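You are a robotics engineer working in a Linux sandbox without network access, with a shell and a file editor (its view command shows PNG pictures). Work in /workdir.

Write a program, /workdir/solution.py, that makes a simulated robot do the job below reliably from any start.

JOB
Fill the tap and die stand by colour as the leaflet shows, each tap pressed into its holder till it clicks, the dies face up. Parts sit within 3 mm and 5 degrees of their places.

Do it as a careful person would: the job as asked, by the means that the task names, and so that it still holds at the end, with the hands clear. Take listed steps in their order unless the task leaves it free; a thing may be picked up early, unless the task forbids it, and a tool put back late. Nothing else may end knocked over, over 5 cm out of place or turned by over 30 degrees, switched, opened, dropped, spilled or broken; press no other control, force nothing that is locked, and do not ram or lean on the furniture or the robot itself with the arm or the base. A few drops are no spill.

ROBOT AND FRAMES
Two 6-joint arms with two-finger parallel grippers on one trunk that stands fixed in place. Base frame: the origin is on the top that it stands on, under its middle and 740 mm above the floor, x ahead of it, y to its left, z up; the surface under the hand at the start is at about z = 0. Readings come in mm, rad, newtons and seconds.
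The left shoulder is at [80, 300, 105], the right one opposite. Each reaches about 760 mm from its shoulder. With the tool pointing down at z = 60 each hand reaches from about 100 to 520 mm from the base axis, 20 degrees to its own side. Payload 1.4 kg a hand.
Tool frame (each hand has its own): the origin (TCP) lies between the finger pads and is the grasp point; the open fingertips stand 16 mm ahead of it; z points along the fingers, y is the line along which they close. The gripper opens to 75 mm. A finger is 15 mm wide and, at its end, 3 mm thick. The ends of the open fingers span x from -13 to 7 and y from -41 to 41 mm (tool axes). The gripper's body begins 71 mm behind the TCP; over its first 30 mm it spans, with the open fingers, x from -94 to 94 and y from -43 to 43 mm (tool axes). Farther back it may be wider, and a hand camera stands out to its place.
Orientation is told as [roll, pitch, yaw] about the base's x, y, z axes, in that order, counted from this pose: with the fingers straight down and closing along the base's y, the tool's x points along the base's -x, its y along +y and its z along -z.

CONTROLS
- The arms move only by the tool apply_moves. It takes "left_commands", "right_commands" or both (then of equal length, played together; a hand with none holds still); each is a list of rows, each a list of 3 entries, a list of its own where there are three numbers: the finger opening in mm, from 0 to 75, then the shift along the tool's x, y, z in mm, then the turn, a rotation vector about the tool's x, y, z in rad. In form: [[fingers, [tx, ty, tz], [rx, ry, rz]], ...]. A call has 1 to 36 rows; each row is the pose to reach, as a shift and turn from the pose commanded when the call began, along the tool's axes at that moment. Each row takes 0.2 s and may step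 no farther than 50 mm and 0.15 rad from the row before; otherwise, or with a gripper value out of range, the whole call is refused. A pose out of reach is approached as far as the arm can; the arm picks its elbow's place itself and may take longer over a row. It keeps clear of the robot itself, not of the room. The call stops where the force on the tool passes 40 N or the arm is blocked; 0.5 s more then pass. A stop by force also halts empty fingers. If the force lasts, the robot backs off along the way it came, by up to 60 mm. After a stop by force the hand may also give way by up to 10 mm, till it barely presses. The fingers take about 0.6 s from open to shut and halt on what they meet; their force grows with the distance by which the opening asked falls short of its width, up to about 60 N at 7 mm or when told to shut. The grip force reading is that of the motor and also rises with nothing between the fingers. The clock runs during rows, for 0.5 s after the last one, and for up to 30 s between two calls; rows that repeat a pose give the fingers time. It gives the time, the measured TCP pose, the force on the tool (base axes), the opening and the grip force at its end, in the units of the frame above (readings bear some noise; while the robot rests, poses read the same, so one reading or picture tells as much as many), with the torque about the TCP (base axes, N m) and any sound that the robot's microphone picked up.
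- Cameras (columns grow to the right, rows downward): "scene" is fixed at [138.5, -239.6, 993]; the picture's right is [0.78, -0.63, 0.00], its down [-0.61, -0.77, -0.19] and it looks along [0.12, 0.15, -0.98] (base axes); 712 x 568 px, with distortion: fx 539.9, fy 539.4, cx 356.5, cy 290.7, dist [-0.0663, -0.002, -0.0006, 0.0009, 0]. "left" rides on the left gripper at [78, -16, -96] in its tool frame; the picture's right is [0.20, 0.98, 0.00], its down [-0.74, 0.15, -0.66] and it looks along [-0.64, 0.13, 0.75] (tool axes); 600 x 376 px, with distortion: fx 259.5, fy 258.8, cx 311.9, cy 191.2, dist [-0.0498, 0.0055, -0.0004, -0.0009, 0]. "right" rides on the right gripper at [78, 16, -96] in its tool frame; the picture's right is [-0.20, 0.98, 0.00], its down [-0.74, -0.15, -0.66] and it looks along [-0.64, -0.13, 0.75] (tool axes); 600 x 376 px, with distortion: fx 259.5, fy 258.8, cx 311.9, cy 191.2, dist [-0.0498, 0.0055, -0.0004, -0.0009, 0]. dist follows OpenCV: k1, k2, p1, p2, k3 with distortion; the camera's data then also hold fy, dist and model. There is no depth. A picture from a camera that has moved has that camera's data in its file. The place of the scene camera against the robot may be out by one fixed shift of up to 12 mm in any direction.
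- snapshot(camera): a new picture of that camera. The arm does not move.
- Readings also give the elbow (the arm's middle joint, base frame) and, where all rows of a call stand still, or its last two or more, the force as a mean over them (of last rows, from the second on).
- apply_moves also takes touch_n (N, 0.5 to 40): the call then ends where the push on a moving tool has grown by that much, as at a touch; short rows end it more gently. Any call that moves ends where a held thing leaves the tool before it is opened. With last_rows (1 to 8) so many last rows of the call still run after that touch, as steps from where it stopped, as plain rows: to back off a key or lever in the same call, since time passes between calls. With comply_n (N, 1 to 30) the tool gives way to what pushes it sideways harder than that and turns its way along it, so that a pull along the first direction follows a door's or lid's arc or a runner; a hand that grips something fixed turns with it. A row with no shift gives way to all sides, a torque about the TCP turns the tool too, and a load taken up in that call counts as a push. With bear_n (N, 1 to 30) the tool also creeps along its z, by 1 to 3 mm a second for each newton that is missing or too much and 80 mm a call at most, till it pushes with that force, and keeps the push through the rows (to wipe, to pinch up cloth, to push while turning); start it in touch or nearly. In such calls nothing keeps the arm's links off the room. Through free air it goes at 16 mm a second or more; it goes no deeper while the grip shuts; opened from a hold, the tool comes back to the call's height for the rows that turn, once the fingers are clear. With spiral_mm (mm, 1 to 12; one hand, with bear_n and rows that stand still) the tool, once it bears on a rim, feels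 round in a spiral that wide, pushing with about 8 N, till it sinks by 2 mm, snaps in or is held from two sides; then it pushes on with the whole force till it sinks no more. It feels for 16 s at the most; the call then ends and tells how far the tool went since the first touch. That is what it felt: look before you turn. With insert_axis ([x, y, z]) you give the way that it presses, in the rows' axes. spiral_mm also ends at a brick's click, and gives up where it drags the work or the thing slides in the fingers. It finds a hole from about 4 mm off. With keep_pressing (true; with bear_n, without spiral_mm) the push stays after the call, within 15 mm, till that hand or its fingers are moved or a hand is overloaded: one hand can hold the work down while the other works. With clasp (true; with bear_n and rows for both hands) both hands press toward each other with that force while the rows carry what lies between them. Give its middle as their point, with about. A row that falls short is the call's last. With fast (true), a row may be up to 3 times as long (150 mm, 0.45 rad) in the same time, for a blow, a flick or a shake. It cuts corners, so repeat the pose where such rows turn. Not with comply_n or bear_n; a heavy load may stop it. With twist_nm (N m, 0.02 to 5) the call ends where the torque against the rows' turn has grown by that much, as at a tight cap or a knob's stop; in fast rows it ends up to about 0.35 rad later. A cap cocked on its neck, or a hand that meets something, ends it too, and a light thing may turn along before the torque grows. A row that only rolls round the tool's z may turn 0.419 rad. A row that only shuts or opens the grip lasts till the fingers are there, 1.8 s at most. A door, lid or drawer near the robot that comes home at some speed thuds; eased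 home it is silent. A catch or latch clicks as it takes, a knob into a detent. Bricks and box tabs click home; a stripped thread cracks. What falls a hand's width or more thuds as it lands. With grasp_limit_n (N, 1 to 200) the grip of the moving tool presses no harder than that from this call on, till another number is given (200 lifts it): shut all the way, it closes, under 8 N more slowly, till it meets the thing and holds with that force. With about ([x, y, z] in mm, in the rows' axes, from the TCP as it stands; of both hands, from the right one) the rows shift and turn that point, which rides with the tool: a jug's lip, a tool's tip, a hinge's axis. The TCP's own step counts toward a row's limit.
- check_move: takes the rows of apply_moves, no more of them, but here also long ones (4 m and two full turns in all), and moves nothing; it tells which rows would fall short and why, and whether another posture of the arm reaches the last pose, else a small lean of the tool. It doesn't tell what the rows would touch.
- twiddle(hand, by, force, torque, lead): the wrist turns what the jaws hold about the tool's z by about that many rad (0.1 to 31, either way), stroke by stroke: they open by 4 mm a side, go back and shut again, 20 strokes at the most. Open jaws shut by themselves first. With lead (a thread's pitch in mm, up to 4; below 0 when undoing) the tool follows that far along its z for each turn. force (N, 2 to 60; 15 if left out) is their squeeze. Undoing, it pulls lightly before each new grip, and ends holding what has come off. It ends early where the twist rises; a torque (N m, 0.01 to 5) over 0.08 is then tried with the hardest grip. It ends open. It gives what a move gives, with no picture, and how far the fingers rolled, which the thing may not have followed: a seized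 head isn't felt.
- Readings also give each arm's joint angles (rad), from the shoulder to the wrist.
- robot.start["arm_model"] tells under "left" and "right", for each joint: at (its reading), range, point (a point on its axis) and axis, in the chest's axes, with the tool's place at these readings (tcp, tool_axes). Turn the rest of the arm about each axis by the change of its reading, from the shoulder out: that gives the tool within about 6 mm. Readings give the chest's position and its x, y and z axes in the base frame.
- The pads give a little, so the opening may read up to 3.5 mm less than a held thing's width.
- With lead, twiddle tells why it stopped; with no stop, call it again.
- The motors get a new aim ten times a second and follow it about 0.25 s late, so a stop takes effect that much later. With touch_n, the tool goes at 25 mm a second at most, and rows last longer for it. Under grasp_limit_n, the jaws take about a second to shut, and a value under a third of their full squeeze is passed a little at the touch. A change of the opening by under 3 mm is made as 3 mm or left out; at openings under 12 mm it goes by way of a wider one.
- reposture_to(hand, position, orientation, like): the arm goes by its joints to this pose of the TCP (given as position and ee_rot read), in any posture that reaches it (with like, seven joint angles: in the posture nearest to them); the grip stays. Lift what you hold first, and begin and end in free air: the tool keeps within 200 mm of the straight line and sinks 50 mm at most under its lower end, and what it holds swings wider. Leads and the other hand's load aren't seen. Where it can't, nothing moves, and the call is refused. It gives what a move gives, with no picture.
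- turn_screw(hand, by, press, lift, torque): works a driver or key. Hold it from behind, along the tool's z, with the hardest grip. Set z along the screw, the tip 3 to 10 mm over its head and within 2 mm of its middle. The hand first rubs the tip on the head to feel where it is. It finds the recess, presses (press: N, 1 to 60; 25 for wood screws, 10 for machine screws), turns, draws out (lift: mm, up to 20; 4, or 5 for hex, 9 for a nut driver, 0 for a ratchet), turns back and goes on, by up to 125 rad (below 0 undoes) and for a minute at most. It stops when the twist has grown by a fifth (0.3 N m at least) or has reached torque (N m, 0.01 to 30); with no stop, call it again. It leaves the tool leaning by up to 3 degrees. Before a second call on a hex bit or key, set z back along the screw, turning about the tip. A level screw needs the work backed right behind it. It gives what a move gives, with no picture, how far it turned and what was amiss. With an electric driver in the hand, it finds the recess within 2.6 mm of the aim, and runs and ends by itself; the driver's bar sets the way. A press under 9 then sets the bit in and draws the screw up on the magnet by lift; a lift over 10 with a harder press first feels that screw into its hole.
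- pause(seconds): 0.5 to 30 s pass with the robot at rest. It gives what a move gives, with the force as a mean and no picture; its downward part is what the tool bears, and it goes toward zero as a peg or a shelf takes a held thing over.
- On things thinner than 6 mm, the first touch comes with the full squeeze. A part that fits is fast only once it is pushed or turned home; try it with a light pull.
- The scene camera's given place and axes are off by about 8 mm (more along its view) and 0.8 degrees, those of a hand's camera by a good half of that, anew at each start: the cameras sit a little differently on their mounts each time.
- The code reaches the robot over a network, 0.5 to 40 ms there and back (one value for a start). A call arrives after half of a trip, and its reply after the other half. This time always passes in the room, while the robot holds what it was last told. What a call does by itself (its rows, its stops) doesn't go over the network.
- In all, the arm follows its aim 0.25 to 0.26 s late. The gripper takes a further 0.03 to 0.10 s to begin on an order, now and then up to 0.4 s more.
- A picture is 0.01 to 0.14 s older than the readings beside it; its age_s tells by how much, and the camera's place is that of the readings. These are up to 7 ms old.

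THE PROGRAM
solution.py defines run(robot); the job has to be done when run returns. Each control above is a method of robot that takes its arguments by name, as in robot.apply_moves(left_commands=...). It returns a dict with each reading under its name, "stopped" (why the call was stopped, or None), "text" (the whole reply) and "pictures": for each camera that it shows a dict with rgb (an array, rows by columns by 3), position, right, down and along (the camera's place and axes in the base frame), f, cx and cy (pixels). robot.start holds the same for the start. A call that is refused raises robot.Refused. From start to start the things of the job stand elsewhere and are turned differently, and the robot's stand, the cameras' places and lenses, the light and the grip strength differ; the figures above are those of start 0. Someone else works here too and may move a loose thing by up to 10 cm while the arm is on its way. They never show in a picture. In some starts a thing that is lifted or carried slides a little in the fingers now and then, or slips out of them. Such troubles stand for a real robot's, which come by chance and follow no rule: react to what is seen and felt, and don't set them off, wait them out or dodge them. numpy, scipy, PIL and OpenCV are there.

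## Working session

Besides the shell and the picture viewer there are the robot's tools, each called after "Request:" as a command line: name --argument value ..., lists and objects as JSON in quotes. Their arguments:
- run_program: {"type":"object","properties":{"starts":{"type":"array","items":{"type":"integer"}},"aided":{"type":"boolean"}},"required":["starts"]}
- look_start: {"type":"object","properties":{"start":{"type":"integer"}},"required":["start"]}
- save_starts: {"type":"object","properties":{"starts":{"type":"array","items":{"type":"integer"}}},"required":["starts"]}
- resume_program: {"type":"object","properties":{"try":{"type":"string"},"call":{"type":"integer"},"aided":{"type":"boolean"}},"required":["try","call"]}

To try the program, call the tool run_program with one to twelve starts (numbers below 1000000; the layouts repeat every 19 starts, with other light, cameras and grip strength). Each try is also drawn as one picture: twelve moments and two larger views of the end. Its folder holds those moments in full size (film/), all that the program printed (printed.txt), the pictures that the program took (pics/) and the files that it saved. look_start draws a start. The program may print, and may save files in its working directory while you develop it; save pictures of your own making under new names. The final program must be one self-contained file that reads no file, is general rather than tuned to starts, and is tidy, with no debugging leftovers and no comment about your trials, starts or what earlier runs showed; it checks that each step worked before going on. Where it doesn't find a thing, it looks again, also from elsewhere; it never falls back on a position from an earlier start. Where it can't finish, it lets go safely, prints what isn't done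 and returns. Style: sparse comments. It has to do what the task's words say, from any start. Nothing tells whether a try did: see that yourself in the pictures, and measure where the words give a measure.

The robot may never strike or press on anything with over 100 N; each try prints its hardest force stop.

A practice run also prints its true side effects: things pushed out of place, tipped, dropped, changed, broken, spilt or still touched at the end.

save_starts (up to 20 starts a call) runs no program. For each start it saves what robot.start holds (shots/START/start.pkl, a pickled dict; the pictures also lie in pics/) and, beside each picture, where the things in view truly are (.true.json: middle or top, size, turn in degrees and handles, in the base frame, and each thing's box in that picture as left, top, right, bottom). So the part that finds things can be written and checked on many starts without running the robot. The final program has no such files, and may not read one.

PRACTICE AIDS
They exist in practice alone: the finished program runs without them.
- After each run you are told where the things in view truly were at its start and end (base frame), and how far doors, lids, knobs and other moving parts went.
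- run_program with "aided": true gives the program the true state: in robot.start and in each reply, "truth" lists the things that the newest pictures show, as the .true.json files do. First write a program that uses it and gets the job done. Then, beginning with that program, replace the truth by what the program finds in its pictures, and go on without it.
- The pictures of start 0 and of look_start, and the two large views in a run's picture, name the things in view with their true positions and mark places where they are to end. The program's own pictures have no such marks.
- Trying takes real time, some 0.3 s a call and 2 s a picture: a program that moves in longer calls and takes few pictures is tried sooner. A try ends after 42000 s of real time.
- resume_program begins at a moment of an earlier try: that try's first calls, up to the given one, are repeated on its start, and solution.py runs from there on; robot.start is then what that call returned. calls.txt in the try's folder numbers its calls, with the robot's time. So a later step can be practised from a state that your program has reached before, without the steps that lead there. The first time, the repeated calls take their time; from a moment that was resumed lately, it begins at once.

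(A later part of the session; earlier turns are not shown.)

```bash
cd /workdir && cat src/g_job.py
```

```text
# ---------------------------------------------------------------- the job

class Job:
    # Aims at a seat, ahead of and beside the camera's view, to be tried in turn.
    OFFSETS = ((0, 0), (0, 0), (-1.5, 0), (1.5, 0), (0, 1.5), (0, -1.5), (-3, 0), (3, 0))
    SIDES = (40, 25, 55, 10), (-40, -25, -55, -10), (0, 12, -12)

    def __init__(self, robot):
        self.bench = Bench(robot)
        self.planner = Planner(self.bench)
        self.arm = self.held = self.witness = None
        self.done, self.clicked, self.fallen = set(), set(), set()
        self.troubles, self.aims = {}, dict.fromkeys(self.bench.shapes, 0)

    def other(self, arm):
        return self.bench.arms[arm is self.bench.arms[0]]

    def travel(self, arm, T):
        goal, gap = arm.chain.ik(T), max(arm.gap, arm.opening)
        corners = None if goal is None else self.planner.route(arm, goal, gap, self.held if arm is self.arm else None)
        if corners is None:
            raise Snag("no clear way")
        arm.run(corners)

    def park(self, arm):
        if not arm.parked:
            with contextlib.suppress(Snag):
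                self.travel(arm, arm.parking)

    def visit(self, arm, poses):
        """Takes an empty hand to the first of some poses that it can get to."""
        for T in itertools.islice(poses, 3):
            corners = self.planner.route(arm, arm.chain.ik(T), 75)
            if corners is not None:
                arm.opening = 75
                arm.run(corners)
                return True
        return False

    # ------------------------------------------------------------ seeing

    def spot(self, arm, shape, reach):
        """The fit of a part round its known place in a new picture; the place follows it."""
        bench = self.bench
        view, T = bench.look(arm), bench.things[shape].T
        fit = bench.match(view, shape, T, reach, bench.leeway(shape, T))
        say("  spot", round(fit.support, 2), round(fit.count), fit.T[:3, 3] - T[:3, 3])  #D
        show(view, [(shape, fit.T)], "spot")  #D
        if bench.sure(fit) and norm(fit.T[:2, 3] - T[:2, 3]) > 5:
            bench.things[shape] = Thing(shape, shifted(fit.T, UP * (T[2, 3] - fit.T[2, 3])))
        return fit

    def glance(self, point, turns=(0, 20, -20, 45, -45), distances=(270, 330), far_arm=False, part=None):
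        """A picture of a point, or of a lying part there, as a list that is empty where no hand gets to see it."""
        arms = sorted(self.bench.arms, key=lambda arm: norm(point[:2] - arm.chain.base))[far_arm:]
        usual, cramped = ((65, 55, 75, 45), distances, turns), ((75, 90, 105), (200, 160), np.multiply(turns, 2))
        for options, arm in [(usual, arm) for arm in arms] + [(cramped, arms[0])]:
            self.park(self.other(arm))
            poses = self.planner.vantages(arm, point, *options)
            if self.visit(arm, (T for T in poses if not part or self.planner.obscured(*part, (T @ arm.mount)[None, :3, 3]) < 0.7)):
                return [self.bench.look(arm)]
        return []

    def search(self, shape):
        """Looks for a part round the place where it was last, then over the whole bench; any sign of it gets a closer look."""
        bench, checked = self.bench, []
        views = [bench.look(arm) for arm in bench.arms if not arm.parked]
        near = bench.last_seen.get(shape, bench.stand.T[:3, 3]) * (1, 1, 0)
        grid = np.mgrid[90:600:160, -600:450:170, 0:1].reshape(3, -1).T.astype(float)
        points = sorted(grid[bench.ground.near_bare(grid)], key=lambda p: norm(p - near))
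        for i, (point, far_arm) in enumerate([(near, False), (near, True)] + [(p, far) for far in (False, True) for p in points]):
            new = self.glance(point, far_arm=far_arm) + ([bench.picture()] if i % 4 == 1 else [])
            views = (views + new)[-3:]
            merit, T = bench.locate(views, shape) if new else (0, None)
            if merit > 0.12 and sum(norm(T[:2, 3] - p) < 15 for p in checked) < 2:
                mark, part = at(T, UP * shape.mark), (shape, T) if lying(T) and isinstance(shape, Tap) else None
                close = [view for turns in self.SIDES for view in self.glance(mark, turns, (200, 250, 310), part=part)]
                if close:
                    checked.append(T[:2, 3])
                    merit, T = bench.locate(close, shape, T)
                # Where no closer look is to be had it takes more to be sure, unless an arm's base hides much of the part.
                if merit > (0.2 if close or any(norm(mark[:2] - arm.chain.base) < 170 for arm in bench.arms) else 0.42):
                    self.note(shape, bench.rested(close or views, shape, T), close + views)
                    return True
        return False

    def note(self, shape, T, views):
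        """Takes in where a lost part is: it may be in its place after all, or have moved along with the rack."""
        bench = self.bench
        say("  found", at(T, UP * shape.height / 2), round(angle(T[:3, 2], UP)))  #D
        truth(shape)  #D
        for view in views[:3]: show(view, [(shape, T)], "found")  #D
        T = shape.turned_over(T) if isinstance(shape, Die) and T[2, 2] < 0 else T
        bench.things[shape] = thing = Thing(shape, T)
        if upright(T) and norm((T - bench.home(shape))[:3, 3]) < 2.5 and (shape in self.clicked or not isinstance(shape, Tap)):
            self.verify(views[0].source, shape)
        elif upright(T) and isinstance(shape, Tap) and not bench.on_stand(T[:3, 3]):
            loose = [tap for tap in bench.shapes[8:] if tap in bench.things and not bench.on_stand(bench.things[tap].T[:3, 3])]
            bench.find_rack(views, loose)
        bench.things.setdefault(shape, thing)

    def read_face(self, die):
        """Notes which way up a die lies after a fall: only its face is engraved."""
        bench, T, marks = self.bench, self.bench.things[die].T, []
        T = T if upright(T) else die.turned_over(T)
        for turns in self.SIDES:
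            for view in self.glance(at(T, UP * die.height), turns, (180, 220, 270)):
                fit = bench.match(view, die, T, 8, bench.leeway(die, T))
                if bench.sure(fit) and fit.shown > 0.7:
                    marks.append(die.lettering(view, fit.T))
                say("  face", round(fit.support, 2), round(fit.shown, 2), round(view.scale(T[:3, 3]), 1), "%.3f" % die.lettering(view, fit.T).max())  #D
                show(view, [(die, fit.T)], "face")  #D
        say("  FACE", die.name, "%.3f" % np.mean(marks, 0).max() if marks else None)  #D
        truth(die)  #D
        if marks and np.mean(marks, 0).max() > 0.045:
            self.fallen.discard(die)
            bench.things[die] = Thing(die, T)
        elif marks:
            self.done.discard(die)
            bench.things[die] = Thing(die, die.turned_over(T))

    def in_hand(self, view, level=False):
        """The held part's pose; it shifts and turns in the plane of the pads, unless it hangs by its very tip."""
        arm, (shape, held) = self.arm, self.held
        G = arm.T @ pose(None, PAD)

        def fit(T, shift, turn, lean=0.01):
            S = np.kron(np.eye(2), T[:3, :3].T) @ rigid_sensitivity(G, T[:3, 3])
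            # A holder's black stub is left out, as it merges with the hole behind it.
            sleeve = [(Plinth, T @ flat(0, 0, -8))] * isinstance(shape, Holder)
            return Fit(view, shape, T, S @ np.diag(np.square([lean, turn, 0.01, shift, 0.5, shift])) @ S.T, sleeve, (4, 3, 2))

        def best_fit(turns, shifts, *spread):
            turned = (G @ pose(rot(turn)) @ inv(G) @ arm.T @ held for turn in turns)
            return max((fit(best_shift(view, shape, T, shifts), 3, *spread) for T in turned), key=lambda f: f.count * f.support ** 2)

        best = stayed = fit(arm.T @ held, 0.8, 0.012)
        if stayed.support < 0.87:
            # A tap's turn hardly shows from here; it is left to the other hand's camera.
            turns, spread = ((0,), 0.025) if level or isinstance(shape, Tap) else ((0, 0.12, -0.12, 0.25, -0.25, 0.4, -0.4), 0.08)
            slid = best_fit(np.outer(turns, (0, 1, 0)), disc(12, 1.0)[:, [0, 2, 1]] @ G[:3, :3].T, spread)
            gain = 1.0 if slid.support > max(0.8, stayed.support + 0.08) else 1.15 if slid.support > 0.68 else 1.7
            if slid.support > stayed.support and slid.count > gain * stayed.count + 3 and self.bench.sure(slid):
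                best = slid
        if best.support < 0.55 and isinstance(shape, Tap):
            hung = best_fit(np.outer(np.linspace(-0.2, 0.2, 11), (1, 0, 0)), np.outer(range(-22, 9), stayed.T[:3, 2]), 0.025, 0.03)
            say("  HUNG?", round(best.support, 2), round(hung.support, 2), round(hung.count))  #D
            best = hung if hung.support > 0.72 and hung.count > 22 else best
        D = inv(arm.T) @ best.T  #D
        say("  in hand" if best is stayed else "  SLID", round(best.support, 2), round(best.count), D[:3, 3] - held[:3, 3], rotvec(D[:3, :3] @ held[:3, :3].T) * 1e3)  #D
        if best is not stayed:
            self.held = shape, inv(arm.T) @ best.T
        return inv(arm.T) @ best.T if self.bench.sure(best) else held

    def sight_seat(self):
        """From one picture: the middle of the seat's rim, and the held part's pose."""
        bench, arm, shape = self.bench, self.arm, self.held[0]
        view = bench.look(arm, self.held)
        held = self.in_hand(view)
        carried = [(shape, arm.T @ held)]
        fit = bench.match(view, bench.stand.shape, bench.stand.T, 0, [0.005] * 3 + [2, 2, 1.5], bench.others(None) + carried)
        stand = fit.T if fit.support > 0.6 and fit.count > 15 else bench.stand.T
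        rim = at(stand, shape.place + UP * shape.depth)
        items = [(bench.stand.shape, stand)]  #D
        say("  stand", round(fit.support, 2), round(fit.count), rim - at(bench.stand.T, shape.place + UP * shape.depth))  #D
        if isinstance(shape, Tap):
            holder = bench.shapes[4 + shape.colour]
            seat = stand @ flat(*holder.place)
            fit = bench.match(view, holder, seat, 0, (0.01, 0.01, 0.01, 0.8, 0.8, 0.4), bench.others(holder) + carried)
            say("  holder", round(fit.support, 2), round(fit.count), at(fit.T, UP * holder.height) - rim)  #D
            seat = fit.T if bench.sure(fit) else seat
            items.append((holder, seat))  #D
            rim = at(seat, UP * holder.height)
            if self.witness:
                held = self.second_sight(holder, seat, held, view.eye)
        show(view, [(shape, arm.T @ held)] + items, "seat")  #D
        compare(shape, arm.T @ held, rim)  #D
        return rim, held

    def second_sight(self, holder, seat, held, eye):
        """The other hand's camera tells what the carrying hand's cannot: how far away the tap is from it, and how it leans."""
        bench, shape, T = self.bench, self.held[0], self.arm.T @ held
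        view = bench.picture(self.witness)
        fit = bench.match(view, holder, seat, 6, (0.003, 0.003, 0.003, 3, 3, 2), bench.others(holder) + [(shape, T)])
        say("  witness holder", round(fit.support, 2), round(fit.count), fit.T[:3, 3] - seat[:3, 3])  #D
        if fit.support < 0.45 or fit.count < 15:
            return held
        view.T = shifted(view.T, seat[:3, 3] - fit.T[:3, 3])
        ring, others = UP * shape.ring, bench.others(shape)
        ray, across = unit(at(T, ring) - eye), self.arm.T[:3, 1]

        def turned(turn):
            start = pose(rot(across * turn), at(T, ring)) @ shifted(T, -at(T, ring))
            axes = start[:3, :3].T @ np.c_[ray, across]
            S = np.c_[np.r_[0, 0, 0, 3 * axes[:, 0]], 0.02 * np.r_[axes[:, 1], cross(ring, axes[:, 1])]]
            start = best_shift(view, shape, start, np.linspace(-9, 9, 19)[:, None] * ray, others)
            fit = Fit(view, shape, start, S @ S.T + np.diag(np.square([0.002] * 3 + [0.1, 0.1, 0.6])), others, (3, 2, 2))
            return fit.support - 0.06 * bool(turn) - 0.1 * abs(turn), fit

        fit = max(map(turned, [0] + [s * turn for turn in np.arange(0.08, 0.4, 0.04) for s in (1, -1)]), key=lambda f: f[0])[1]
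        say("  witness tap", round(fit.support, 2), round(fit.count), fit.T[:3, 3] - T[:3, 3], round(angle(fit.T[:3, 2], T[:3, 2]), 1))  #D
        show(view, [(shape, fit.T), (holder, seat)], "witness")  #D
        if fit.support < 0.5 or fit.count < 10:
            return held
        shift = ray * ((at(fit.T, ring) - at(T, ring)) @ ray)
        self.held = shape, inv(self.arm.T) @ shifted(fit.T, at(T, ring) + shift - at(fit.T, ring))
        return self.held[1]

    def seated(self, view, shape):
        """Whether a picture shows a part in its place; None where it cannot tell."""
        bench = self.bench
        fit = bench.match(view, bench.stand.shape, bench.stand.T, 0, [0.005] * 3 + [2, 2, 1.5])
        home = (fit.T if fit.support > 0.6 and fit.count > 15 else bench.stand.T) @ flat(*shape.place)
        lean = 0.05 if isinstance(shape, Die) else 0.015
        fit = bench.match(view, shape, home, 3, (lean, lean, 0.005, 1.5, 1.5, 1.5))
        aside, tilt = norm(cross(fit.T[:3, 3] - home[:3, 3], unit(view.eye - home[:3, 3]))), angle(fit.T[:3, 2], home[:3, 2])
        say("  seated?", shape.name, round(fit.support, 2), round(fit.count), round(fit.shown, 2), round(aside, 1), round(tilt, 1))  #D
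        show(view, [(shape, fit.T)], "seated")  #D
        if fit.shown < 0.3:
            return None
        return bool(fit.support > 0.45 and aside < (3 if isinstance(shape, Tap) else 2.2) and tilt < 3.2)

    def verify(self, arm, shape):
        """Whether a part sits in its place; a doubtful picture is outvoted by two others."""
        votes = [self.seated(self.bench.look(arm), shape)]
        for turns in ((0, 20, -20), (45, -45, 30, -30, 0)):
            if votes == [True] or votes.count(False) == 2:
                break
            middle = at(self.bench.home(shape), UP * shape.height / 2)
            if self.visit(arm, self.planner.vantages(arm, middle, (45, 55, 38), (180, 220, 270), turns)):
                votes.append(self.seated(self.bench.look(arm), shape))
        if votes.count(True) > votes.count(False):
            self.done.add(shape)
            self.bench.things[shape] = Thing(shape, self.bench.home(shape))
        else:
            self.done.discard(shape)
            self.bench.forget(shape)

    def inspect(self):
        """Looks the filled stand over, and goes close to any part that does not show in its place."""
        bench, unseen = self.bench, set(self.done)
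        arm = min(bench.arms, key=lambda arm: norm(bench.stand.T[:2, 3] - arm.chain.base))
        self.park(self.other(arm))
        for y in (70, -70):
            if self.visit(arm, self.planner.vantages(arm, at(bench.stand.T, (20, y, 40)), (42, 50, 58), (230, 270, 310))):
                view = bench.look(arm)
                unseen = {shape for shape in unseen if not self.seated(view, shape)}
        for shape in sorted(unseen, key=bench.shapes.index):
< truncated lines 251-260 >
...           self.travel(arm, backed(move.grasp, Planner.APPROACH))
        except Snag:
            self.planner.failed.append(move.grasp)
            raise
        fit = self.spot(arm, shape, 20)
        off = norm((move.grasp @ move.held - fit.T)[:2, 3])
        # A faint fit will do where it bears out the known place.
        seen = bench.sure(fit) or off < 4 and fit.support > 0.3 and fit.count > 12
        if not seen:
            bench.forget(shape)
            self.planner.failed.append(move.grasp)
        if not seen or off > 8:
            raise Snag("the part is not where it was")
        try:
            T = self.close_on(shape, move, fit.T)
        except Snag:
            self.planner.failed.append(move.grasp)
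            self.withdraw(arm, gap)
            raise
        # The fingers have centred the part and, unless they took it askew, set it square.
        held = inv(arm.T) @ T
        point, free = (UP * shape.height / 2, (0, 1, 0)) if endwise(held) else (at(inv(held), PAD) * UP, (1, 0, 1))
        askew = move.waist and angle(held[:3, 2], held[:3, 2] * free) > 12
        R = held[:3, :3] if askew else turn_onto(held[:3, 2], held[:3, 2] * free) @ held[:3, :3]
        self.arm, self.held = arm, (shape, pose(R, at(held, point) * (1, 0, 1) - R @ point))
        bench.forget(shape)
        view = bench.look(arm, self.held)
        self.held = shape, self.in_hand(view, abs(T[2, 2]) > 0.99)
        show(view, [(shape, arm.T @ self.held[1])], "gripped")  #D
        arm.load, arm.clicked = (shape.weight, at(self.held[1], UP * shape.height / 2)), False
        arm.doubt = np.maximum(arm.doubt, 0.4)
        arm.slide(shifted(arm.T, UP * self.planner.lift(shape, T)), 8)

    def close_on(self, shape, move, T):
        """Brings the fingers round a part by sight and shuts them; gives the part's pose as last seen."""
        arm, planned = move.arm, move.grasp @ move.held
        aside = (move.grasp - shape.grasp(planned, move.grasp[:3, :3], move.waist))[:3, 3]

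        def grasp():
            R = turn_onto(planned[:3, 2], T[:3, 2]) if lying(T) else np.eye(3)
            return shifted(shape.grasp(T, rot(UP * rotvec(R)[2]) @ move.grasp[:3, :3], move.waist), aside)

        if move.waist:
            # In a tight spot, the fingers are lined up before they go down past its edges.
            above = backed(grasp(), 32)
            arm.slide(above)
            arm.settle(PAD, at(above, PAD), 1.0, 3.0, above[:3, 2])
        for turn, back in enumerate((14, 0, 0, 0)):
            if turn < 2:
                arm.slide(backed(grasp(), back))
            if not back:
                arm.settle(PAD, at(grasp(), PAD), 1.6, 1.3)
            fit = self.spot(arm, shape, 6)
            if fit.support < 0.2 < fit.shown:
                self.bench.forget(shape)
                raise Snag("the part is not where it was")
            T = fit.T if self.bench.sure(fit) else T
            miss = at(grasp(), PAD) - at(arm.T, PAD)
            say("  at grasp", miss)  #D
            if not back and (norm(aside) > 1 or norm(miss[:2]) < 2.6 + 0.4 * turn and abs(miss[2]) < 1.6 + 0.4 * turn):
                break
        else:
            raise Snag("the fingers do not get round the part")
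        if lying(T) and (isinstance(shape, Tap) or at(grasp(), PAD)[2] < 10):
            arm.dip(PAD, at(grasp(), PAD)[2] - 3)
        arm.grip(0)
        say("  gap", arm.gap, arm.reply[arm.side + "_gripper_force"])  #D
        under, over = (11, 6) if lying(T) or move.waist else (4.5, 2)
        if arm.gap < 3 or not -under < arm.gap - shape.span(move.held) < over:
            raise Snag("the grasp missed")
        return T

    def withdraw(self, arm, gap):
        arm.follow([arm.q], free=False)
        if arm.gap >= 3:
            arm.grip(gap)
        arm.doubt = np.maximum(arm.doubt, 0.4)
        arm.slide(backed(arm.T, Planner.APPROACH))

    def put(self, target):
        """Carries the held part to a target and lets go; tells whether it should now be in its place."""
        bench, arm, shape, home = self.bench, self.arm, self.held[0], False

        def placing():
            cost, G = self.planner.placing(arm, *self.held, target)
            if not np.isfinite(cost):
                raise Snag("no way to set the part down")
            return G

        self.travel(arm, shifted(placing(), UP * self.planner.lift(shape, target)))
        if bench.on_stand(target[:3, 3]):
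            try:
                home = self.insert()
            except Snag:
                home = isinstance(shape, Tap) and arm.clicked
                if not home:
                    raise
        else:
            held = self.held[1]
            self.in_hand(bench.look(arm, self.held))
            if self.held[1] is not held:
                self.travel(arm, shifted(placing(), UP * Planner.HOVER))
            foot = self.held[1][:3, 3]
            arm.slide(shifted(arm.T, target[:3, 3] + 6 * UP - at(arm.T, foot)))
            for z in (2, 6):
                arm.dip(foot, target[2, 3] - z)
            target = shifted(target, (at(arm.T, foot) - target[:3, 3]) * (1, 1, 0))
        held, self.held, arm.load = self.held[1], None, None
        self.clicked = self.clicked | {shape} if arm.clicked else self.clicked - {shape}
        bench.things[shape] = Thing(shape, target)
        self.withdraw(arm, opening(shape, held))
        return home

    def levelled(self, held, p):
        """The tool's pose, turned as little as need be, that holds the part upright with its foot at p."""
        R = turn_onto(self.arm.T[:3, :3] @ held[:3, 2], UP) @ self.arm.T[:3, :3]
        return pose(R, p - R @ held[:3, 3])

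    def align(self, offset):
        """Brings the part's foot just over its seat, by sight."""
        arm = self.arm
        for turn in range(6):
            rim, held = self.sight_seat()
            foot = held[:3, 3]
            along = arm.descent(foot)
            goal = rim + offset + 4.5 * along
            miss, tilt = goal - at(arm.T, foot), angle((arm.T @ held)[:3, 2], UP)
            aside = norm(miss - along * miss[2])
            say("  miss", miss - along * miss[2], miss[2], "tilt", round(tilt, 1))  #D
            if tilt > 6:
                raise Snag("the part has turned in the fingers")
            if aside < 0.6 + 0.2 * turn and abs(miss[2]) < 3.5 and tilt < 2.5:
                return rim, held
            if norm(miss) > 6 or tilt > 2:
                arm.slide(self.levelled(held, goal + UP))
            arm.settle(foot, goal, 0.5, 2.5, along)
        raise Snag("the part cannot be brought over its seat")

    def call_witness(self):
        """Brings the other hand's camera to see the held tap from the side."""
        other, own = self.other(self.arm), unit((self.arm.T @ self.arm.mount)[:2, 2])
        poses = self.planner.vantages(other, self.bench.home(self.held[0])[:3, 3] + UP * 45, (38, 48, 30), (250, 300, 370, 450))
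        if self.visit(other, (T for T in poses if abs(unit((T @ other.mount)[:2, 2]) @ own) < 0.8)):
            self.witness = other

    def dismiss_witness(self):
        self.witness = None
        self.park(self.other(self.arm))

    def insert(self):
        """Sets the held part into its seat; tells whether it is home, which a tap held aslant is not yet."""
        arm, shape = self.arm, self.held[0]
        ahead = unit((arm.T @ arm.mount)[:3, 2] * (1, 1, 0))
        for attempt in range(len(self.OFFSETS)):
            if isinstance(shape, Tap) and not self.witness:
                self.call_witness()
            forward, sideways = self.OFFSETS[self.aims[shape] % len(self.OFFSETS)]
            self.aims[shape] += 1
            rim, held = self.align((forward * ahead + sideways * cross(UP, ahead)) * (0.6 if isinstance(shape, Die) else 1))
            foot = held[:3, 3]
            if isinstance(shape, Die):
                if self.nest(rim, held, attempt >= 2):
                    return True
            elif self.enter(rim, foot) and self.sink(rim, held):
                if isinstance(shape, Holder) or held[2, 2] > -0.8:
                    return isinstance(shape, Holder) or arm.clicked
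                if self.click(foot):
                    return True
            arm.follow([arm.q], free=False)
            arm.slide(shifted(arm.T, UP * (rim[2] + 7 - at(arm.T, foot)[2])))
        raise Snag("the part does not go in")

    def nest(self, rim, held, anyway):
        """Lowers a die till it is felt to be in its pocket; where the fingertips would hide that, only till it touches."""
        arm, foot = self.arm, held[:3, 3]
        room = at(arm.T, PAD)[2] - toe(np.arctan2(-held[0, 2], -held[2, 2])) - at(arm.T, foot)[2]
        for z in (-5, -9, -12):
            arm.dip(foot, rim[2] + z)
            off = at(arm.T, foot) - rim
            say("  lower", z, off, room)  #D
            if off[2] < 1 and (anyway or room < 3.2) or z < -5 and off[2] < -2.2:
                return True
            if norm(off[:2]) > 3.5:
                break
        return False

    def enter(self, rim, foot):
        """Lowers a holder or tap, and tells whether it went past the rim."""
        arm = self.arm
        for z in (-5, -9, -12):
            arm.dip(foot, rim[2] + z)
            say("  lower", z, at(arm.T, foot) - rim)  #D
            if z < -5 and at(arm.T, foot)[2] < rim[2] - 4.5:
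                return True
        arm.press(foot, 0, 7)
        say("  nudge", at(arm.T, foot) - rim)  #D
        return at(arm.T, foot)[2] < rim[2] - 5.5

    def sink(self, rim, held):
        """Leads a holder or tap down its hole, and tells whether it got deep enough."""
        arm, foot = self.arm, held[:3, 3]
        self.dismiss_witness()
        for depth in (12, 19, 24, 24):
            arm.slide(self.levelled(held, rim - UP * depth), 4, free=False)
            say("  sink", depth, at(arm.T, foot) - rim, arm.reply[arm.side + "_force"], arm.clicked)  #D
            if depth > 20 and at(arm.T, foot)[2] < rim[2] - 16:
                return True
        return arm.clicked

    def click(self, point):
        """Presses ever harder until the tap is heard to click."""
        arm, force = self.arm, 0
        while force < 36 and not arm.clicked:
            arm.press(point, force, max(force + 4.4, 10))
            force = max(force + 4.4, 10)
            say("  press", force, at(arm.T, point), arm.reply[arm.side + "_force"], arm.clicked)  #D
        if force:
            arm.press(point, force, 0)
        self.in_hand(self.bench.picture(arm))  #D
        return arm.clicked

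    # ------------------------------------------------------------ the order of work

    def lose(self):
        shape, held = self.held
        self.bench.last_seen[shape] = at(self.arm.T, held[:3, 3])
        self.fallen.add(shape)
        self.held = self.witness = self.arm.load = None

    def recover(self):
        """Notes a part that has slipped out, or lifts a held one out of contact."""
        arm = self.arm
        if self.held and arm.gap < 3:
            self.lose()
        elif self.held:
            self.dismiss_witness()
            with contextlib.suppress(Snag):
                arm.slide(shifted(arm.T, UP * np.clip(70 - at(arm.T, self.held[1][:3, 3])[2], 0, 25)), 8)

    def abandon(self):
        """Lowers the held part straight down and lets go of it."""
        arm, (shape, held) = self.arm, self.held
        with contextlib.suppress(Snag):
            T = arm.T @ held
            arm.slide(shifted(arm.T, UP * min(Stand.height * self.bench.on_stand(T[:3, 3]) - shape.lowest(T), 0)), 6, free=False)
        self.lose()
        with contextlib.suppress(Snag):
            self.withdraw(arm, opening(shape, held))

    def fill(self, shape, dearest):
        """Brings one part to its place in as many moves as it takes, unless the next move costs too much."""
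        bench, move, target, snags = self.bench, None, None, 0
        for attempt in itertools.count():
            try:
                if not self.held:
                    if shape not in bench.things and not self.search(shape):
                        self.troubles[shape] = " (not found)"
                        return
                    if isinstance(shape, Die) and shape in self.fallen and not lying(bench.things[shape].T):
                        self.read_face(shape)
                    if shape in self.done or attempt > 12:
                        return
                    bench.explain()
                    move = self.planner.next_move(shape)
                    if move.cost >= dearest:
                        self.troubles[shape] = " (no safe way to take it)"
                        return
                    say(shape.name, move.arm.side, describe(move.grasp), round(move.cost, 1), move.target[:3, 3], move.waist and 'CRAMPED %d lean %d skew %d' % (move.waist, np.degrees(np.arcsin(move.grasp[2, 1])), np.degrees(np.arcsin(np.clip(move.held[1, 2], -1, 1)))))  #D
                    target, snags = move.target, 0
                    self.pick(shape, move)
                elif snags > 2:
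                    target = self.planner.spare(self.arm, *self.held) if snags < 5 else None
                if target is None:
                    self.planner.failed.append(move.grasp)
                    self.abandon()
                elif self.put(target):
                    truth(shape)  #D
                    self.verify(self.arm, shape)
            except Snag as snag:
                say("SNAG", snag)  #D
                truth(shape)  #D
                snags, self.troubles[shape] = snags + 1, f" ({snag})"
                self.recover()

    def work(self):
        bench = self.bench
        if not any(bench.survey() for _ in range(2)):
            return
        dies, holders, taps = bench.shapes[:4], bench.shapes[4:8], bench.shapes[8:]
        for _ in range(2):
            # Awkward parts wait for the others of their step, and get a further try before the next step begins.
            for shapes, dearest in itertools.product((dies, holders, taps), (12, np.inf, np.inf)):
                for shape in shapes:
                    if shape not in self.done and (shape not in taps or holders[shape.colour] in self.done):
                        save_state(self)  #D
                        self.fill(shape, dearest)
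            self.inspect()
            if len(self.done) == len(bench.shapes):
                return

    def finish(self):
        """Lets go of anything still held, and takes both hands clear."""
        if self.held:
            self.abandon()
        for arm in self.bench.arms * 2 if self.bench.stand else ():
            self.park(arm)
        left = [shape.name + self.troubles.get(shape, "") for shape in self.bench.shapes if shape not in self.done]
        print("Not done: " + ", ".join(left) if left else "All dies, holders and taps are in place.")


def run(robot):
    job = Job(robot)
    try:
        with contextlib.suppress(Snag):
            job.work()
    finally:
        job.finish()
```

```bash
cd /workdir && cat src/c_arm.py; cat dev/e22.py; cat dev/final.py; cat dev/mk.sh
```

```text
# ---------------------------------------------------------------- the arms

class Camera:
    """The fixed camera, with the error of its given pose."""

    def __init__(self):
        self.x = np.zeros(6)
        self.mean, self.info = np.zeros(6), np.diag(1 / np.array([0.012] * 3 + [9, 9, 14]) ** 2)

    def camera(self, state):
        return nudged(state, self.x)

    def sensitivity(self, state, p):
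        return rigid_sensitivity(self.camera(state), p)


def rigid_sensitivity(T, p):
    """Turn, and shift at p, per turn and shift along the axes of T."""
    R = T[:3, :3]
    return np.block([[R, np.zeros((3, 3))], [cross(R.T, p - T[:3, 3]).T, R]])


class Hand:
    """Where a hand truly is: joint offsets, sag, backlash, the camera's seat and the base's lean, learnt from pictures."""
    SPREAD = np.array([0.03] * 6 + [0.002, 0.002, 0.01, 0.01, 0.01, 0.01] + [0.003]
                      + [0.008] * 3 + [4, 4, 6] + [0.004, 0.007, 0.001, 1.5, 2, 1.5])

    def __init__(self, start, side):
        self.side = side
        self.chain, self.motors = (Chain(start["arm_model"][side], np.array(start["chest position"], float)) for _ in range(2))
        self.mean, self.info = np.zeros(25), np.diag(1 / self.SPREAD ** 2)
        self.mean[[1, 20]] = 0.012, -0.018
        self.x = self.mean.copy()
        reading = pose(Rotation.from_euler("xyz", start[side + "_ee_rot"]).as_matrix() @ DOWN, start[side + "_position"])
        self.seat = inv(reading) @ View(start["pictures"][side]).T

    @property
    def x(self):
        return self._x

    @x.setter
    def x(self, x):
        base = flat(*self.chain.base)
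        self._x, self.chain.lean = x, nudged(base, x[19:]) @ inv(base)

    @property
    def mount(self):
        return nudged(self.seat, self.x[13:19])

    def terms(self, q, way):
        weight = self.chain.weight(q)
        slack = np.clip(weight / 0.05 - np.multiply(way, (1, 0, 0, 0, 0, 1)), -1, 1)
        return np.c_[np.eye(6), np.diag(weight - (0, 4, 5, 0, 0, 0)), slack]

    def true_joints(self, q, way):
        return q + self.terms(q, way) @ self.x[:13]

    def camera(self, state):
        return self.chain.fk(self.true_joints(*state)) @ self.mount

    def sensitivity(self, state, p):
        T, points, axes = self.chain.links(self.true_joints(*state))
        joints = np.vstack([axes.T, cross(axes, p - points).T]) @ self.terms(*state)
        return np.c_[joints, rigid_sensitivity(T @ self.mount, p), rigid_sensitivity(flat(*self.chain.base), p)]

    def fit_mount(self, views):
        """Finds the camera's seat from the fingers' outline in pictures, given as (view, gap)."""
        info, x = np.diag(1 / self.SPREAD[13:19] ** 2), np.zeros(6)
        for view, gap in views:
            keep, view.T, view.open = (view.T, view.open), nudged(self.seat, x), np.ones_like(view.open)
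            cov = np.linalg.inv(info)
            reach = 3 * np.sqrt(cov[3, 3]) + 1
            shifts = np.vstack([disc(reach, 0.8) + UP * z * reach for z in (-1, -0.5, 0, 0.5, 1)]) @ view.T[:3, :3].T
            S = rigid_sensitivity(view.T, np.zeros(3))
            fit = Fit(view, Fingers(gap), best_shift(view, Fingers(gap), np.eye(4), shifts), S @ cov @ S.T * 4)
            if fit.support > 0.45:
                seen = inv(self.seat) @ inv(fit.T) @ view.T
                gain = S.T @ fit.info @ S
                x = np.linalg.solve(info + gain, info @ x + gain @ np.r_[rotvec(seen[:3, :3]), seen[:3, 3]])
                info = info + gain
            view.T, view.open = keep
        self.x[13:19] = self.mean[13:19] = x
        self.info[13:19, 13:19] = info

    def mask(self, view, gap):
        for hull in Fingers(gap).hulls():
            uv = np.clip(view.project(hull, self.mount), -2000, 2000)
            cv2.fillConvexPoly(view.open, cv2.convexHull(uv.round().astype(np.int32)), 0)
        view.open = cv2.erode(view.open, np.ones((7, 7), np.uint8))


class Arm(Hand):
    """Moves one arm in joint space, leading each joint by its friction and by the load."""
    STIFFNESS = np.array([80, 80, 80, 10, 10, 10]) * 1e3
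    FRICTION = np.array([6, 13, 17, 14, 12, 17]) * 1e-3
    BREAKAWAY = np.array([13, 33, 26, 25, 20, 18]) * 1e-3
    SCATTER = np.array([2.5, 4, 4.5, 2, 1.5, 2]) * 1e-3
    LINK_BALLS, UPPER_BALLS, BODY_BALLS = 8, 12, 30

    def __init__(self, robot, side):
        super().__init__(robot.start, side)
        self.robot, self.opening, self.load, self.clicked = robot, 75.0, None, False
        self.stick, self.kick = self.FRICTION.copy(), np.tile(self.BREAKAWAY, (2, 1))
        self.way, self.doubt = np.zeros(6), np.ones(6)
        self.read(robot.start)
        self.aim, self.came_by = self.q.copy(), self.q[None]

    def read(self, reply):
        q = np.array(reply[self.side + "_joint angles"])[JOINTS]
        T = self.motors.fk(q)
        R = Rotation.from_euler("xyz", reply[self.side + "_ee_rot"]).as_matrix() @ DOWN
        w = 1 / np.array([0.15] * 3 + [8e-4] * 3)
        miss = np.r_[reply[self.side + "_position"] - T[:3, 3], rotvec(R @ T[:3, :3].T)] * w
        A = self.motors.jacobian(q) * w[:, None]
        self.q = q + np.linalg.solve(A.T @ A + np.eye(6) / 7e-4 ** 2, A.T @ miss)
        self.gap, self.reply = reply[self.side + "_finger_gap"], reply
        self.clicked = self.clicked or any(word in str(reply.get("heard")) for word in ("snap", "click"))
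        remark(reply)  #D

    @property
    def posture(self):
        return self.true_joints(self.q, self.way)

    @property
    def T(self):
        return self.chain.fk(self.posture)

    def lookout(self, heading, radius, z, turn, tilt):
        heading, turn = -np.sign(self.chain.base[1]) * np.radians([heading, turn])
        p = self.chain.base + radius * np.array([np.cos(heading), np.sin(heading)])
        return pose(tool_rot(heading + turn, np.radians(tilt)), (*p, z))

    @property
    def parking(self):
        return self.lookout(-5, 190, 185, 0, 10)

    @property
    def parked(self):
        return norm(self.parking[:3, 3] - self.T[:3, 3]) < 30

    def readings_for(self, q):
        return q - self.terms(q, 0) @ self.x[:13]

    def spring(self, q, force, point):
        """The lead of the joints' aims that makes a point of the tool exert a force."""
        return self.chain.jacobian(q, point)[:3].T @ force / self.STIFFNESS

    def sag(self, q):
        return 0 if self.load is None else self.spring(q, UP * self.load[0], self.load[1])

    def commands(self, poses, opening):
        """The rows from the first of some poses through the others."""
        steps = [inv(poses[0]) @ T for T in poses[1:]]
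        return {self.side + "_commands": [[opening, D[:3, 3].tolist(), rotvec(D[:3, :3]).tolist()] for D in steps]}

    def allows(self, T):
        """Whether the robot's own guard lets the arm fold as far as a true pose needs."""
        q = self.chain.ik(T)
        if q is None or q[2] < 2.15:
            return q is not None
        poses = [self.motors.fk(q) for q in np.linspace(self.aim, self.readings_for(q), 13)]
        try:
            text = self.robot.check_move(**self.commands(poses, 75))["text"]
            return "no clear posture" not in text or "the other arm" in text
        except self.robot.Refused:
            return True

    def send(self, aims):
        limits = self.motors.limits
        aims = np.clip(aims, limits[:, 0] + 0.002, limits[:, 1] - 0.002)
        poses = [self.motors.fk(self.aim)]
        for T in map(self.motors.fk, aims):
            last = poses[-1]
            n = int(max(norm(T[:3, 3] - last[:3, 3]) / 48, norm(rotvec(T[:3, :3] @ last[:3, :3].T)) / 0.14)) + 1
            poses += [between(last, T, (i + 1) / n) for i in range(n)]
        for i in range(0, len(poses) - 1, 36):
            try:
                self.read(self.robot.apply_moves(**self.commands(poses[i:i + 37], self.opening)))
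            except self.robot.Refused:
                raise Snag("the move was refused")
            if self.reply["stopped"] or "out of reach" in self.reply["text"]:
                self.aim, self.doubt = self.q + self.sag(self.q), np.ones(6)
                raise Snag("the arm was stopped")
        self.aim = aims[-1]
        if self.load and self.gap < 3:
            raise Snag("the part slipped out")

    def follow(self, path, free=True):
        """Leads the joints along a path of readings; in free air, what they then lack corrects the leads."""
        last = turn = self.q
        way, rub, aims = np.zeros(6), np.zeros(6), []
        for q in path:
            moving, sign = np.abs(q - last) > 3e-4, np.sign(q - last)
            turn = np.where(moving & (sign * way < 0), last, turn)
            way, rub = np.where(moving, sign, way), np.where(moving, sign * self.stick, rub)
            last = np.where(moving, q, last)
            aims.append(last + rub + self.sag(q))
        self.send(aims + aims[-1:])
        if free and np.abs(self.q - last).max() > 0.05 + 0.03 * self.doubt.max():
            self.send(aims[:-6:-1])
            self.doubt = np.ones(6)
            raise Snag("the arm met something")
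        moved = (self.q - turn) * way > 4e-3
        self.way = np.where(moved, way, self.way)
        if free:
            surplus = (self.aim - self.q - self.sag(self.q) - way * self.stick) * moved
            self.aim = self.aim - (0.3 + 0.55 * self.doubt) * surplus
            self.stick = np.clip(self.stick + 0.1 * np.clip(surplus * way, -0.01, 0.01), 0.5 * self.FRICTION, 1.7 * self.FRICTION)
            self.doubt = np.where(moved, 0.55 * self.doubt, self.doubt)

    def run(self, corners):
        """Goes through true postures along straight lines in joint space, easing into each."""
        last, path, self.came_by = self.q, [], np.array(corners)
        for q in map(self.readings_for, corners):
            length = max(np.abs(q - last).max() / 0.11, norm(self.chain.fk(last)[:3, 3] - self.chain.fk(q)[:3, 3]) / 32)
            f = np.linspace(0, 1, int(length * 1.25) + 3)[1:]
            path += [last + (q - last) * x for x in 0.5 * f + 0.5 * np.sin(f * np.pi / 2)]
            last = q
        self.follow(path)

    def slide(self, T, step=12.0, free=True):
        """Goes to a true pose along a straight line, as far as it is within reach."""
        A = self.T
        n = int(max(norm(A[:3, 3] - T[:3, 3]) / step, norm(rotvec(A[:3, :3] @ T[:3, :3].T)) / 0.08)) + 1
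        path = self.chain.postures(between(A, T, f) for f in np.linspace(0, 1, n + 1))
        if len(path) > 1:
            self.follow([self.q + self.readings_for(q) - self.readings_for(path[0]) for q in path[1:]], free)

    def pulse(self, step):
        """Brief pulls move joints by less than the jump with which they break loose under a steady one."""
        q, way = self.q, np.sign(step)
        rest, index = q + self.sag(q), ((way > 0).astype(int), np.arange(6))
        self.send([rest + way * self.kick[index] + step / 0.8, rest + step])
        gone = (self.q - q) * way
        lack = np.abs(step) - gone + 0.004 * (gone < 0.25 * np.abs(step))
        self.kick[index] += 0.7 * np.abs(way) * np.clip(lack, -0.01, 0.01)
        self.kick = np.clip(self.kick, 0.3 * self.BREAKAWAY, 2.2 * self.BREAKAWAY)

    def settle(self, point, goal, sideways, upward, along=UP, tries=5):
        """Brings a point of the tool near a goal, moving as few joints as will do; errors are measured across `along`."""
        W = np.array([[1, 0, -along[0] / along[2]], [0, 1, -along[1] / along[2]], [0, 0, sideways / upward]])
        misses = []
        for _ in range(tries):
            miss, J = W @ (goal - at(self.T, point)), W @ self.chain.jacobian(self.posture, point)[:3]
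            misses.append(max(norm(miss[:2]), abs(miss[2])))
            if misses[-1] < sideways or len(misses) > 2 and min(misses) > max(2.5, 0.8 * misses[0]):
                break
            choices = []
            for joints in (list(c) for n in (1, 2, 3) for c in itertools.combinations(range(5), n)):
                A, step = J[:, joints], np.zeros(6)
                step[joints] = np.linalg.solve(A.T @ A + np.eye(len(joints)) * 30 ** 2, A.T @ miss)
                scatter = ((A * self.SCATTER[joints]) ** 2).sum()
                choices.append((norm(miss - J @ step) ** 2 + norm(30 * step) ** 2 + 0.5 * scatter, step))
            step = min(choices, key=lambda c: c[0])[1]
            q = self.q  #D
            if np.abs(step).max() > 0.025:
                self.follow([self.q + step])
            else:
                self.pulse(step)
            say("    pulse", miss, step * 1e3, (self.q - q) * 1e3)  #D

    def descent(self, point):
        """The way a point of the tool goes when the shoulder alone moves, per millimetre of height."""
        way = self.chain.jacobian(self.posture, point)[:3, 1]
        return way / way[2]

    def dip(self, point, z):
        """Lowers a point of the tool to a height by the shoulder alone; what it meets is touched lightly."""
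        lever = self.chain.jacobian(self.posture, point)[2, 1]
        self.follow([self.q + np.eye(6)[1] * (z - at(self.T, point)[2]) / lever], free=False)

    def press(self, point, first, last):
        """Changes a downward push at a point of the tool smoothly between two forces."""
        forces = np.linspace(first, last, int(abs(last - first) / 3.5) + 2)[1:]
        self.send([self.q + self.spring(self.q, -UP * force, point) for force in np.r_[forces, last]])

    def grip(self, opening):
        self.opening = float(np.clip(opening, 0, 75))
        self.send([self.aim] * 2)

    def balls(self, Q, gap, held=None):
        """Spheres that cover the arm, for each true posture: the held part first, then fingers, hand and links."""
        side = np.sign(self.seat[1, 3])
        hand = Fingers(gap).balls() + [(x, y, -70, 13) for x in (-83, -57, -30, -4) for y in (-32, -11, 11, 32)]
        hand += [(-76, 0, -92, 16), (-44, 0, -92, 30)]
        hand += [(85, 17 * side, -104, 20), (52, 11 * side, -111, 13), (20, 5 * side, -116, 13), (-44, 0, -120, 38)]
        if held:
            shape, T = held
            hand = [(*at(T, p[:3]), p[3]) for p in cover(shape)] + hand
        P, frames, hand = self.chain.point, self.chain.frames(Q), np.array(hand, float)
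        groups = [(5, at(self.chain.tool, hand[:, :3])), (3, np.array([P[4] - (21, 0, 0), self.chain.wrist])),
                  (2, np.linspace(P[3], P[2], 6))]
        centres = [p @ frames[j][:, :3, :3].transpose(0, 2, 1) + frames[j][:, None, :3, 3] for j, p in groups]
        return np.concatenate(centres, 1), np.r_[hand[:, 3], [40] * self.LINK_BALLS]

    def bones(self, Q):
        """The base column and the upper arm as capsules."""
        P, frames = self.chain.point, self.chain.frames(Q)
        shoulder, elbow = (frames[1][:, :3, :3] @ P[j] + frames[1][:, :3, 3] for j in (1, 2))
        return [(np.tile(P[0] * (1, 1, 0), (len(Q), 1)), shoulder, 52), (shoulder, elbow, 36)]


def cover(shape):
    balls = []
    for r, z0, z1 in shape.solids:
        size = min(r, (z1 - z0) / 2)
        turns = np.arange(8) * np.pi / 4 if r > size + 2 else [0]
        balls += [((r - size) * np.cos(a), (r - size) * np.sin(a), z, size)
                  for z in np.linspace(z0 + size, z1 - size, int((z1 - z0) / 2 / size)) for a in turns]
    return balls


class Thing:
    """A shape at the place where it rests."""

    def __init__(self, shape, T):
        self.shape, self.T = shape, T


class Sighting:
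    """A thing's pose as one picture gave it, relative to the camera."""
    FLOOR = np.array([0.004] * 3 + [0.5] * 3)

    def __init__(self, thing, fit):
        self.source, self.state, self.thing = fit.view.source, fit.view.state, thing
        self.relative = inv(fit.camera) @ fit.T
        if isinstance(thing.shape, Stand):
            self.info = np.linalg.inv(np.linalg.inv(fit.info + np.diag([1e-2] * 3 + [1e-4] * 3)) + np.diag(self.FLOOR ** 2))
        else:
            self.info = np.zeros((6, 6))
            self.info[3:, 3:] = np.linalg.inv(np.linalg.inv(fit.info[3:, 3:] * 0.5 + np.eye(3) * 1e-4) + np.eye(3) * 0.8 ** 2)


def adjust(sightings, rounds=5):
    """Refits the cameras' errors and the things' places on the bench to all sightings."""
    sources = list({id(s.source): s.source for s in sightings}.values())
    things = list({id(s.thing): s.thing for s in sightings}.values())
    edges_at = np.cumsum([0] + [len(s.x) for s in sources] + [3] * len(things))
    span = {id(o): slice(a, b) for o, a, b in zip(sources + things, edges_at, edges_at[1:])}
    for turn in range(rounds):
        H, g = np.eye(edges_at[-1]) * 1e-6, np.zeros(edges_at[-1])
        for s in sources:
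            i = span[id(s)]
            H[i, i] += s.info
            g[i] += s.info @ (s.x - s.mean)
        for s in sightings:
            seen, T = s.source.camera(s.state) @ s.relative, s.thing.T
            back = np.kron(np.eye(2), seen[:3, :3].T)
            e = back @ np.r_[rotvec(seen[:3, :3] @ T[:3, :3].T), seen[:3, 3] - T[:3, 3]]
            A = np.zeros((6, len(g)))
            A[:, span[id(s.source)]] = back @ s.source.sensitivity(s.state, seen[:3, 3])
            A[:, span[id(s.thing)]] = -back[:, [3, 4, 2]]
            W = s.info / (1 + e @ s.info @ e / (4 + 30 * 0.3 ** turn * (rounds > 3)) ** 2)
            H += A.T @ W @ A
            g += A.T @ W @ e
        step = -np.linalg.solve(H, g)
        for s in sources:
            s.x = s.x + step[span[id(s)]]
        for t in things:
            dx, dy, yaw = step[span[id(t)]]
            t.T = pose(rot(UP * yaw * isinstance(t.shape, Stand)) @ t.T[:3, :3], t.T[:3, 3] + (dx, dy, 0))


def true_now(shape):
    c, k = shape.name.split(); name = c + {'die': ' banded die', 'holder': ' tap holder', 'tap': ' ringed tap'}[k]
    for _, _, r in REC.log[::-1]:
        for t in r.get('truth') or []:
            if t['name'] == name: return np.array(t['centre'], float)


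def lay_flush(job, s, rng):
    """Practice only: lays a tap beside a wall and pushes it against it."""
    b, pl = job.bench, job.planner
    if upright(b.things[s].T):
        pl.known = {}
        move = pl.cheapest(s, b.things[s].T, [(0, lie) for lie in pl.lies(s, pl.free_spots(s), 12, s.sags)])
        if not move.arm: move = pl.cheapest(s, b.things[s].T, [(0, shifted(spot, UP * 8) @ pose(rot([0, 0.3, 0]))) for spot in pl.free_spots(s)])
        if not move.arm: return say('TEST cannot lay')
        job.pick(s, move); job.put(move.target); b.forget(s)
        if not job.search(s): return
        b.explain()
    for _ in range(80):
        which = rng.choice(['rack+', 'rack+', 'near', 'far']); d = s.radius + 22
        if which[0] == 'r':
            W = b.rack if b.rack[0, 0] > 0 else b.rack @ flat(0, 0, 0, np.pi)
            P = W @ flat(rng.uniform(-70, 70), 24 + d); out = P[:3, 1]
        else:
            sign = -1 if which == 'near' else 1
            P = b.stand.T @ flat(sign * (69.2 + d), rng.uniform(-80, 80), 0, np.pi / 2); out = sign * b.stand.T[:3, 0]
        yaw = np.arctan2(P[1, 0], P[0, 0])
        T = s.laid(*P[:3, 3], yaw + np.pi * rng.integers(2), 0.02); pl.known = {}
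        move = pl.direct(s, b.things[s].T, T, 60)
        if not move.arm: continue
        arm = move.arm; mid = at(T, UP * s.height / 2) * (1, 1, 0)
        poses = [pose(tool_rot(y, t), mid + out * 22 + UP * (toe(t) + 2) - tool_rot(y, t) @ PAD) for y in (yaw, yaw + np.pi) for t in (-0.3, 0, 0.3, 0.5)]
        c = pl.costs(arm, [[G, backed(G, 45), shifted(G, -out * 25)] for G in poses], 0, [s], 'table')
        if c.min() < 30: break
    else: return say('TEST no lie')
    say('TEST lay', s.name, which, mid, round(move.cost))
    job.pick(s, move); job.put(T); G = poses[c.argmin()]
    arm.opening = 0; job.travel(arm, backed(G, 45)); b.look(arm); arm.slide(G); arm.settle(PAD, at(G, PAD), 1.5, 1.0); b.look(arm)
    arm.dip(PAD, at(G, PAD)[2] - 1)
    arm.slide(shifted(G, -out * (44 - s.slim - 3 + rng.choice(PUSH))), 1.5, free=False)
    arm.follow([arm.q], free=False); arm.slide(shifted(arm.T, out * 6)); arm.slide(backed(arm.T, 50)); b.look(arm); truth(s)
    say('TEST others', [(t['name'], t['centre'], t['yaw']) for t in REC.log[-1][2].get('truth') or [] if 'block' in t['name'] or 'stand' in t['name']])
    b.forget(s)
    return True


def rescue(job, s):
    b = job.bench
    for attempt in range(6):
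        try:
            if s not in b.things and not job.search(s): return say('TEST not found')
            b.explain(); save_state(job); move = job.planner.next_move(s)
            if not move.arm: return say('TEST no grasp')
            if not move.waist:
                say('TEST free again'); truth(s); return True
            say('TEST', s.name, move.arm.side, describe(move.grasp), round(move.cost, 1), move.target[:3, 3], 'CRAMPED %d lean %d aside %.1f' % (move.waist, np.degrees(np.arcsin(move.grasp[2, 1])), move.held[1, 3]))
            job.pick(s, move); job.put(move.target); say('TEST laid', at(b.things[s].T, UP * s.height / 2)); b.look(job.arm); truth(s)
            if norm((true_now(s) - at(b.things[s].T, UP * s.height / 2))[:2]) > 20: b.forget(s)
        except Snag as snag:
            say('SNAG', snag); b.look(move.arm); truth(s); job.recover()
            if job.held: job.abandon()


def trials(job):
    b = job.bench; b.survey(); rng = np.random.default_rng(int(abs(REC.start['left_position'][0]) * 1000) + SEED)
    for i in range(NT):
        s = b.shapes[8 + i]
        for k in range(REPEAT):
            try:
                if s not in b.things or not lay_flush(job, s, rng) or not rescue(job, s): break
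            except Snag as snag:
                say('SNAG', snag); job.recover()
                if job.held: job.abandon()
                break


def resumed(job):
    b = job.bench; survey = b.survey
    def again():
        del b.survey
        survey()
        for s in b.shapes:
            c = true_now(s)
            if c is not None and norm(c - at(b.home(s), UP * s.height / 2)) < 22:
                b.things[s] = Thing(s, b.home(s)); job.done.add(s)
            elif c is not None and c[2] < s.height / 2 - 2:
                b.things.pop(s, None); b.last_seen[s] = c + 30; job.fallen.add(s)
        b.explain()
        return True
    b.survey = again
    job.work()


SEED, NT, REPEAT, PUSH = 0, 3, 3, (0, 4, 7)
def run(robot):
    global REC
    REC = Recorder(robot)
    try:
        if robot.start['clock'] > 1:
            REC.start = dict(robot.start, pictures={c: REC.snapshot(camera=c)['pictures'][c] for c in ('left', 'right')})
            REC.start.setdefault('arm_model', pickle.load(open('/workdir/shots/0/start.pkl', 'rb'))['arm_model'])
            Bench.LOOKOUTS = tuple((a, r, z + 30 * (r > 200), *rest) for a, r, z, *rest in Bench.LOOKOUTS)
        job = Job(REC)
        with contextlib.suppress(Snag): (resumed if robot.start['clock'] > 1 else trials)(job)
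        job.finish()
    except Exception: say(traceback.format_exc()); print(traceback.format_exc()[-400:])
    finish()
import glob,ast,re,builtins,collections
src=''.join(open(f).read() for f in sorted(glob.glob('/workdir/src/[a-z]_*.py')))
out=''.join(l for l in src.splitlines(True) if not l.rstrip().endswith('#D'))
tree=ast.parse(out)
defined=set(dir(builtins))
for n in ast.walk(tree):
    if isinstance(n,(ast.FunctionDef,ast.ClassDef)): defined.add(n.name)
    if isinstance(n,ast.Name) and isinstance(n.ctx,ast.Store): defined.add(n.id)
    if isinstance(n,ast.arg): defined.add(n.arg)
    if isinstance(n,ast.alias): defined.add(n.asname or n.name)
    if isinstance(n,ast.ExceptHandler) and n.name: defined.add(n.name)
loads=collections.Counter(n.id for n in ast.walk(tree) if isinstance(n,ast.Name) and isinstance(n.ctx,ast.Load))
attrs=collections.Counter(n.attr for n in ast.walk(tree) if isinstance(n,ast.Attribute) and isinstance(n.ctx,ast.Load))
print('undefined',set(loads)-defined)
print('unused defs',[n.name for n in ast.walk(tree) if isinstance(n,(ast.FunctionDef,ast.ClassDef)) and not loads[n.name]+attrs[n.name] and n.name[:2]!='__'])
print('unused imports',[n.asname or n.name for n in ast.walk(tree) if isinstance(n,ast.alias) and not loads[n.asname or n.name]])
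print('unused attrs',{n.attr for n in ast.walk(tree) if isinstance(n,ast.Attribute) and isinstance(n.ctx,ast.Store) and not attrs[n.attr]})
for c in [tree]+[n for n in ast.walk(tree) if isinstance(n,ast.ClassDef)]:
    for s in c.body:
        if isinstance(s,ast.Assign):
            for n in ast.walk(s):
                if isinstance(n,ast.Name) and isinstance(n.ctx,ast.Store) and not loads[n.id]+attrs[n.id]: print('unused const',n.id)
for f in ast.walk(tree):
    if isinstance(f,ast.FunctionDef):
        st={n.id for n in ast.walk(f) if isinstance(n,ast.Name) and isinstance(n.ctx,ast.Store)}|{a.arg for a in f.args.args}|{n.name for n in ast.walk(f) if isinstance(n,ast.ExceptHandler) and n.name}
        ld={n.id for n in ast.walk(f) if isinstance(n,ast.Name) and isinstance(n.ctx,ast.Load)}
        u=st-ld-{'_','self'}
        if u: print('unused local',f.name,u)
print('lines',out.count('\n'),'longest',sorted(map(len,out.split('\n')))[-12:], 'over 140:',sum(len(l)>140 for l in out.split('\n')))
open('/workdir/tmp/final.py','w').write(out)
#!/bin/sh
cd /workdir; cat src/[a-z]_*.py "$@" > solution.py; python3 -c "import ast;ast.parse(open('solution.py').read())"; wc -l solution.py
```

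```bash
cd /workdir && ls runs | tail -12; cat dev/q.sh; for d in runs/066*; do echo $d; ls $d; done | head -40
```

```text
061_start712
061_start713
061_start714
061_start715
062_start498
062_start715
063_start715
064_start497
064_start499
065_start498
066_start497
066_start711
#!/bin/sh
# run from to
awk -v a=${2:-0} -v b=${3:-99999} '$1>=a && $1<=b' /workdir/runs/$1/notes.txt | grep -v "pulse\|seated?\| stand \|witness\|press\|sink\|lower\|  holder\|ERR\| miss \|locate" | sed 's/  */ /g; s/np.float64//g; s/array//g' | cut -c1-120
runs/066_start497
calls.txt
film
film.png
log.pkl
notes.txt
pics
printed.txt
shown.pkl
solution.py
runs/066_start711
calls.txt
film
film.png
log.pkl
notes.txt
pics
printed.txt
shown.pkl
solution.py
state_115.pkl
state_141.pkl
state_162.pkl
state_184.pkl
state_207.pkl
state_229.pkl
state_333.pkl
state_363.pkl
state_439.pkl
state_462.pkl
state_535.pkl
state_556.pkl
```

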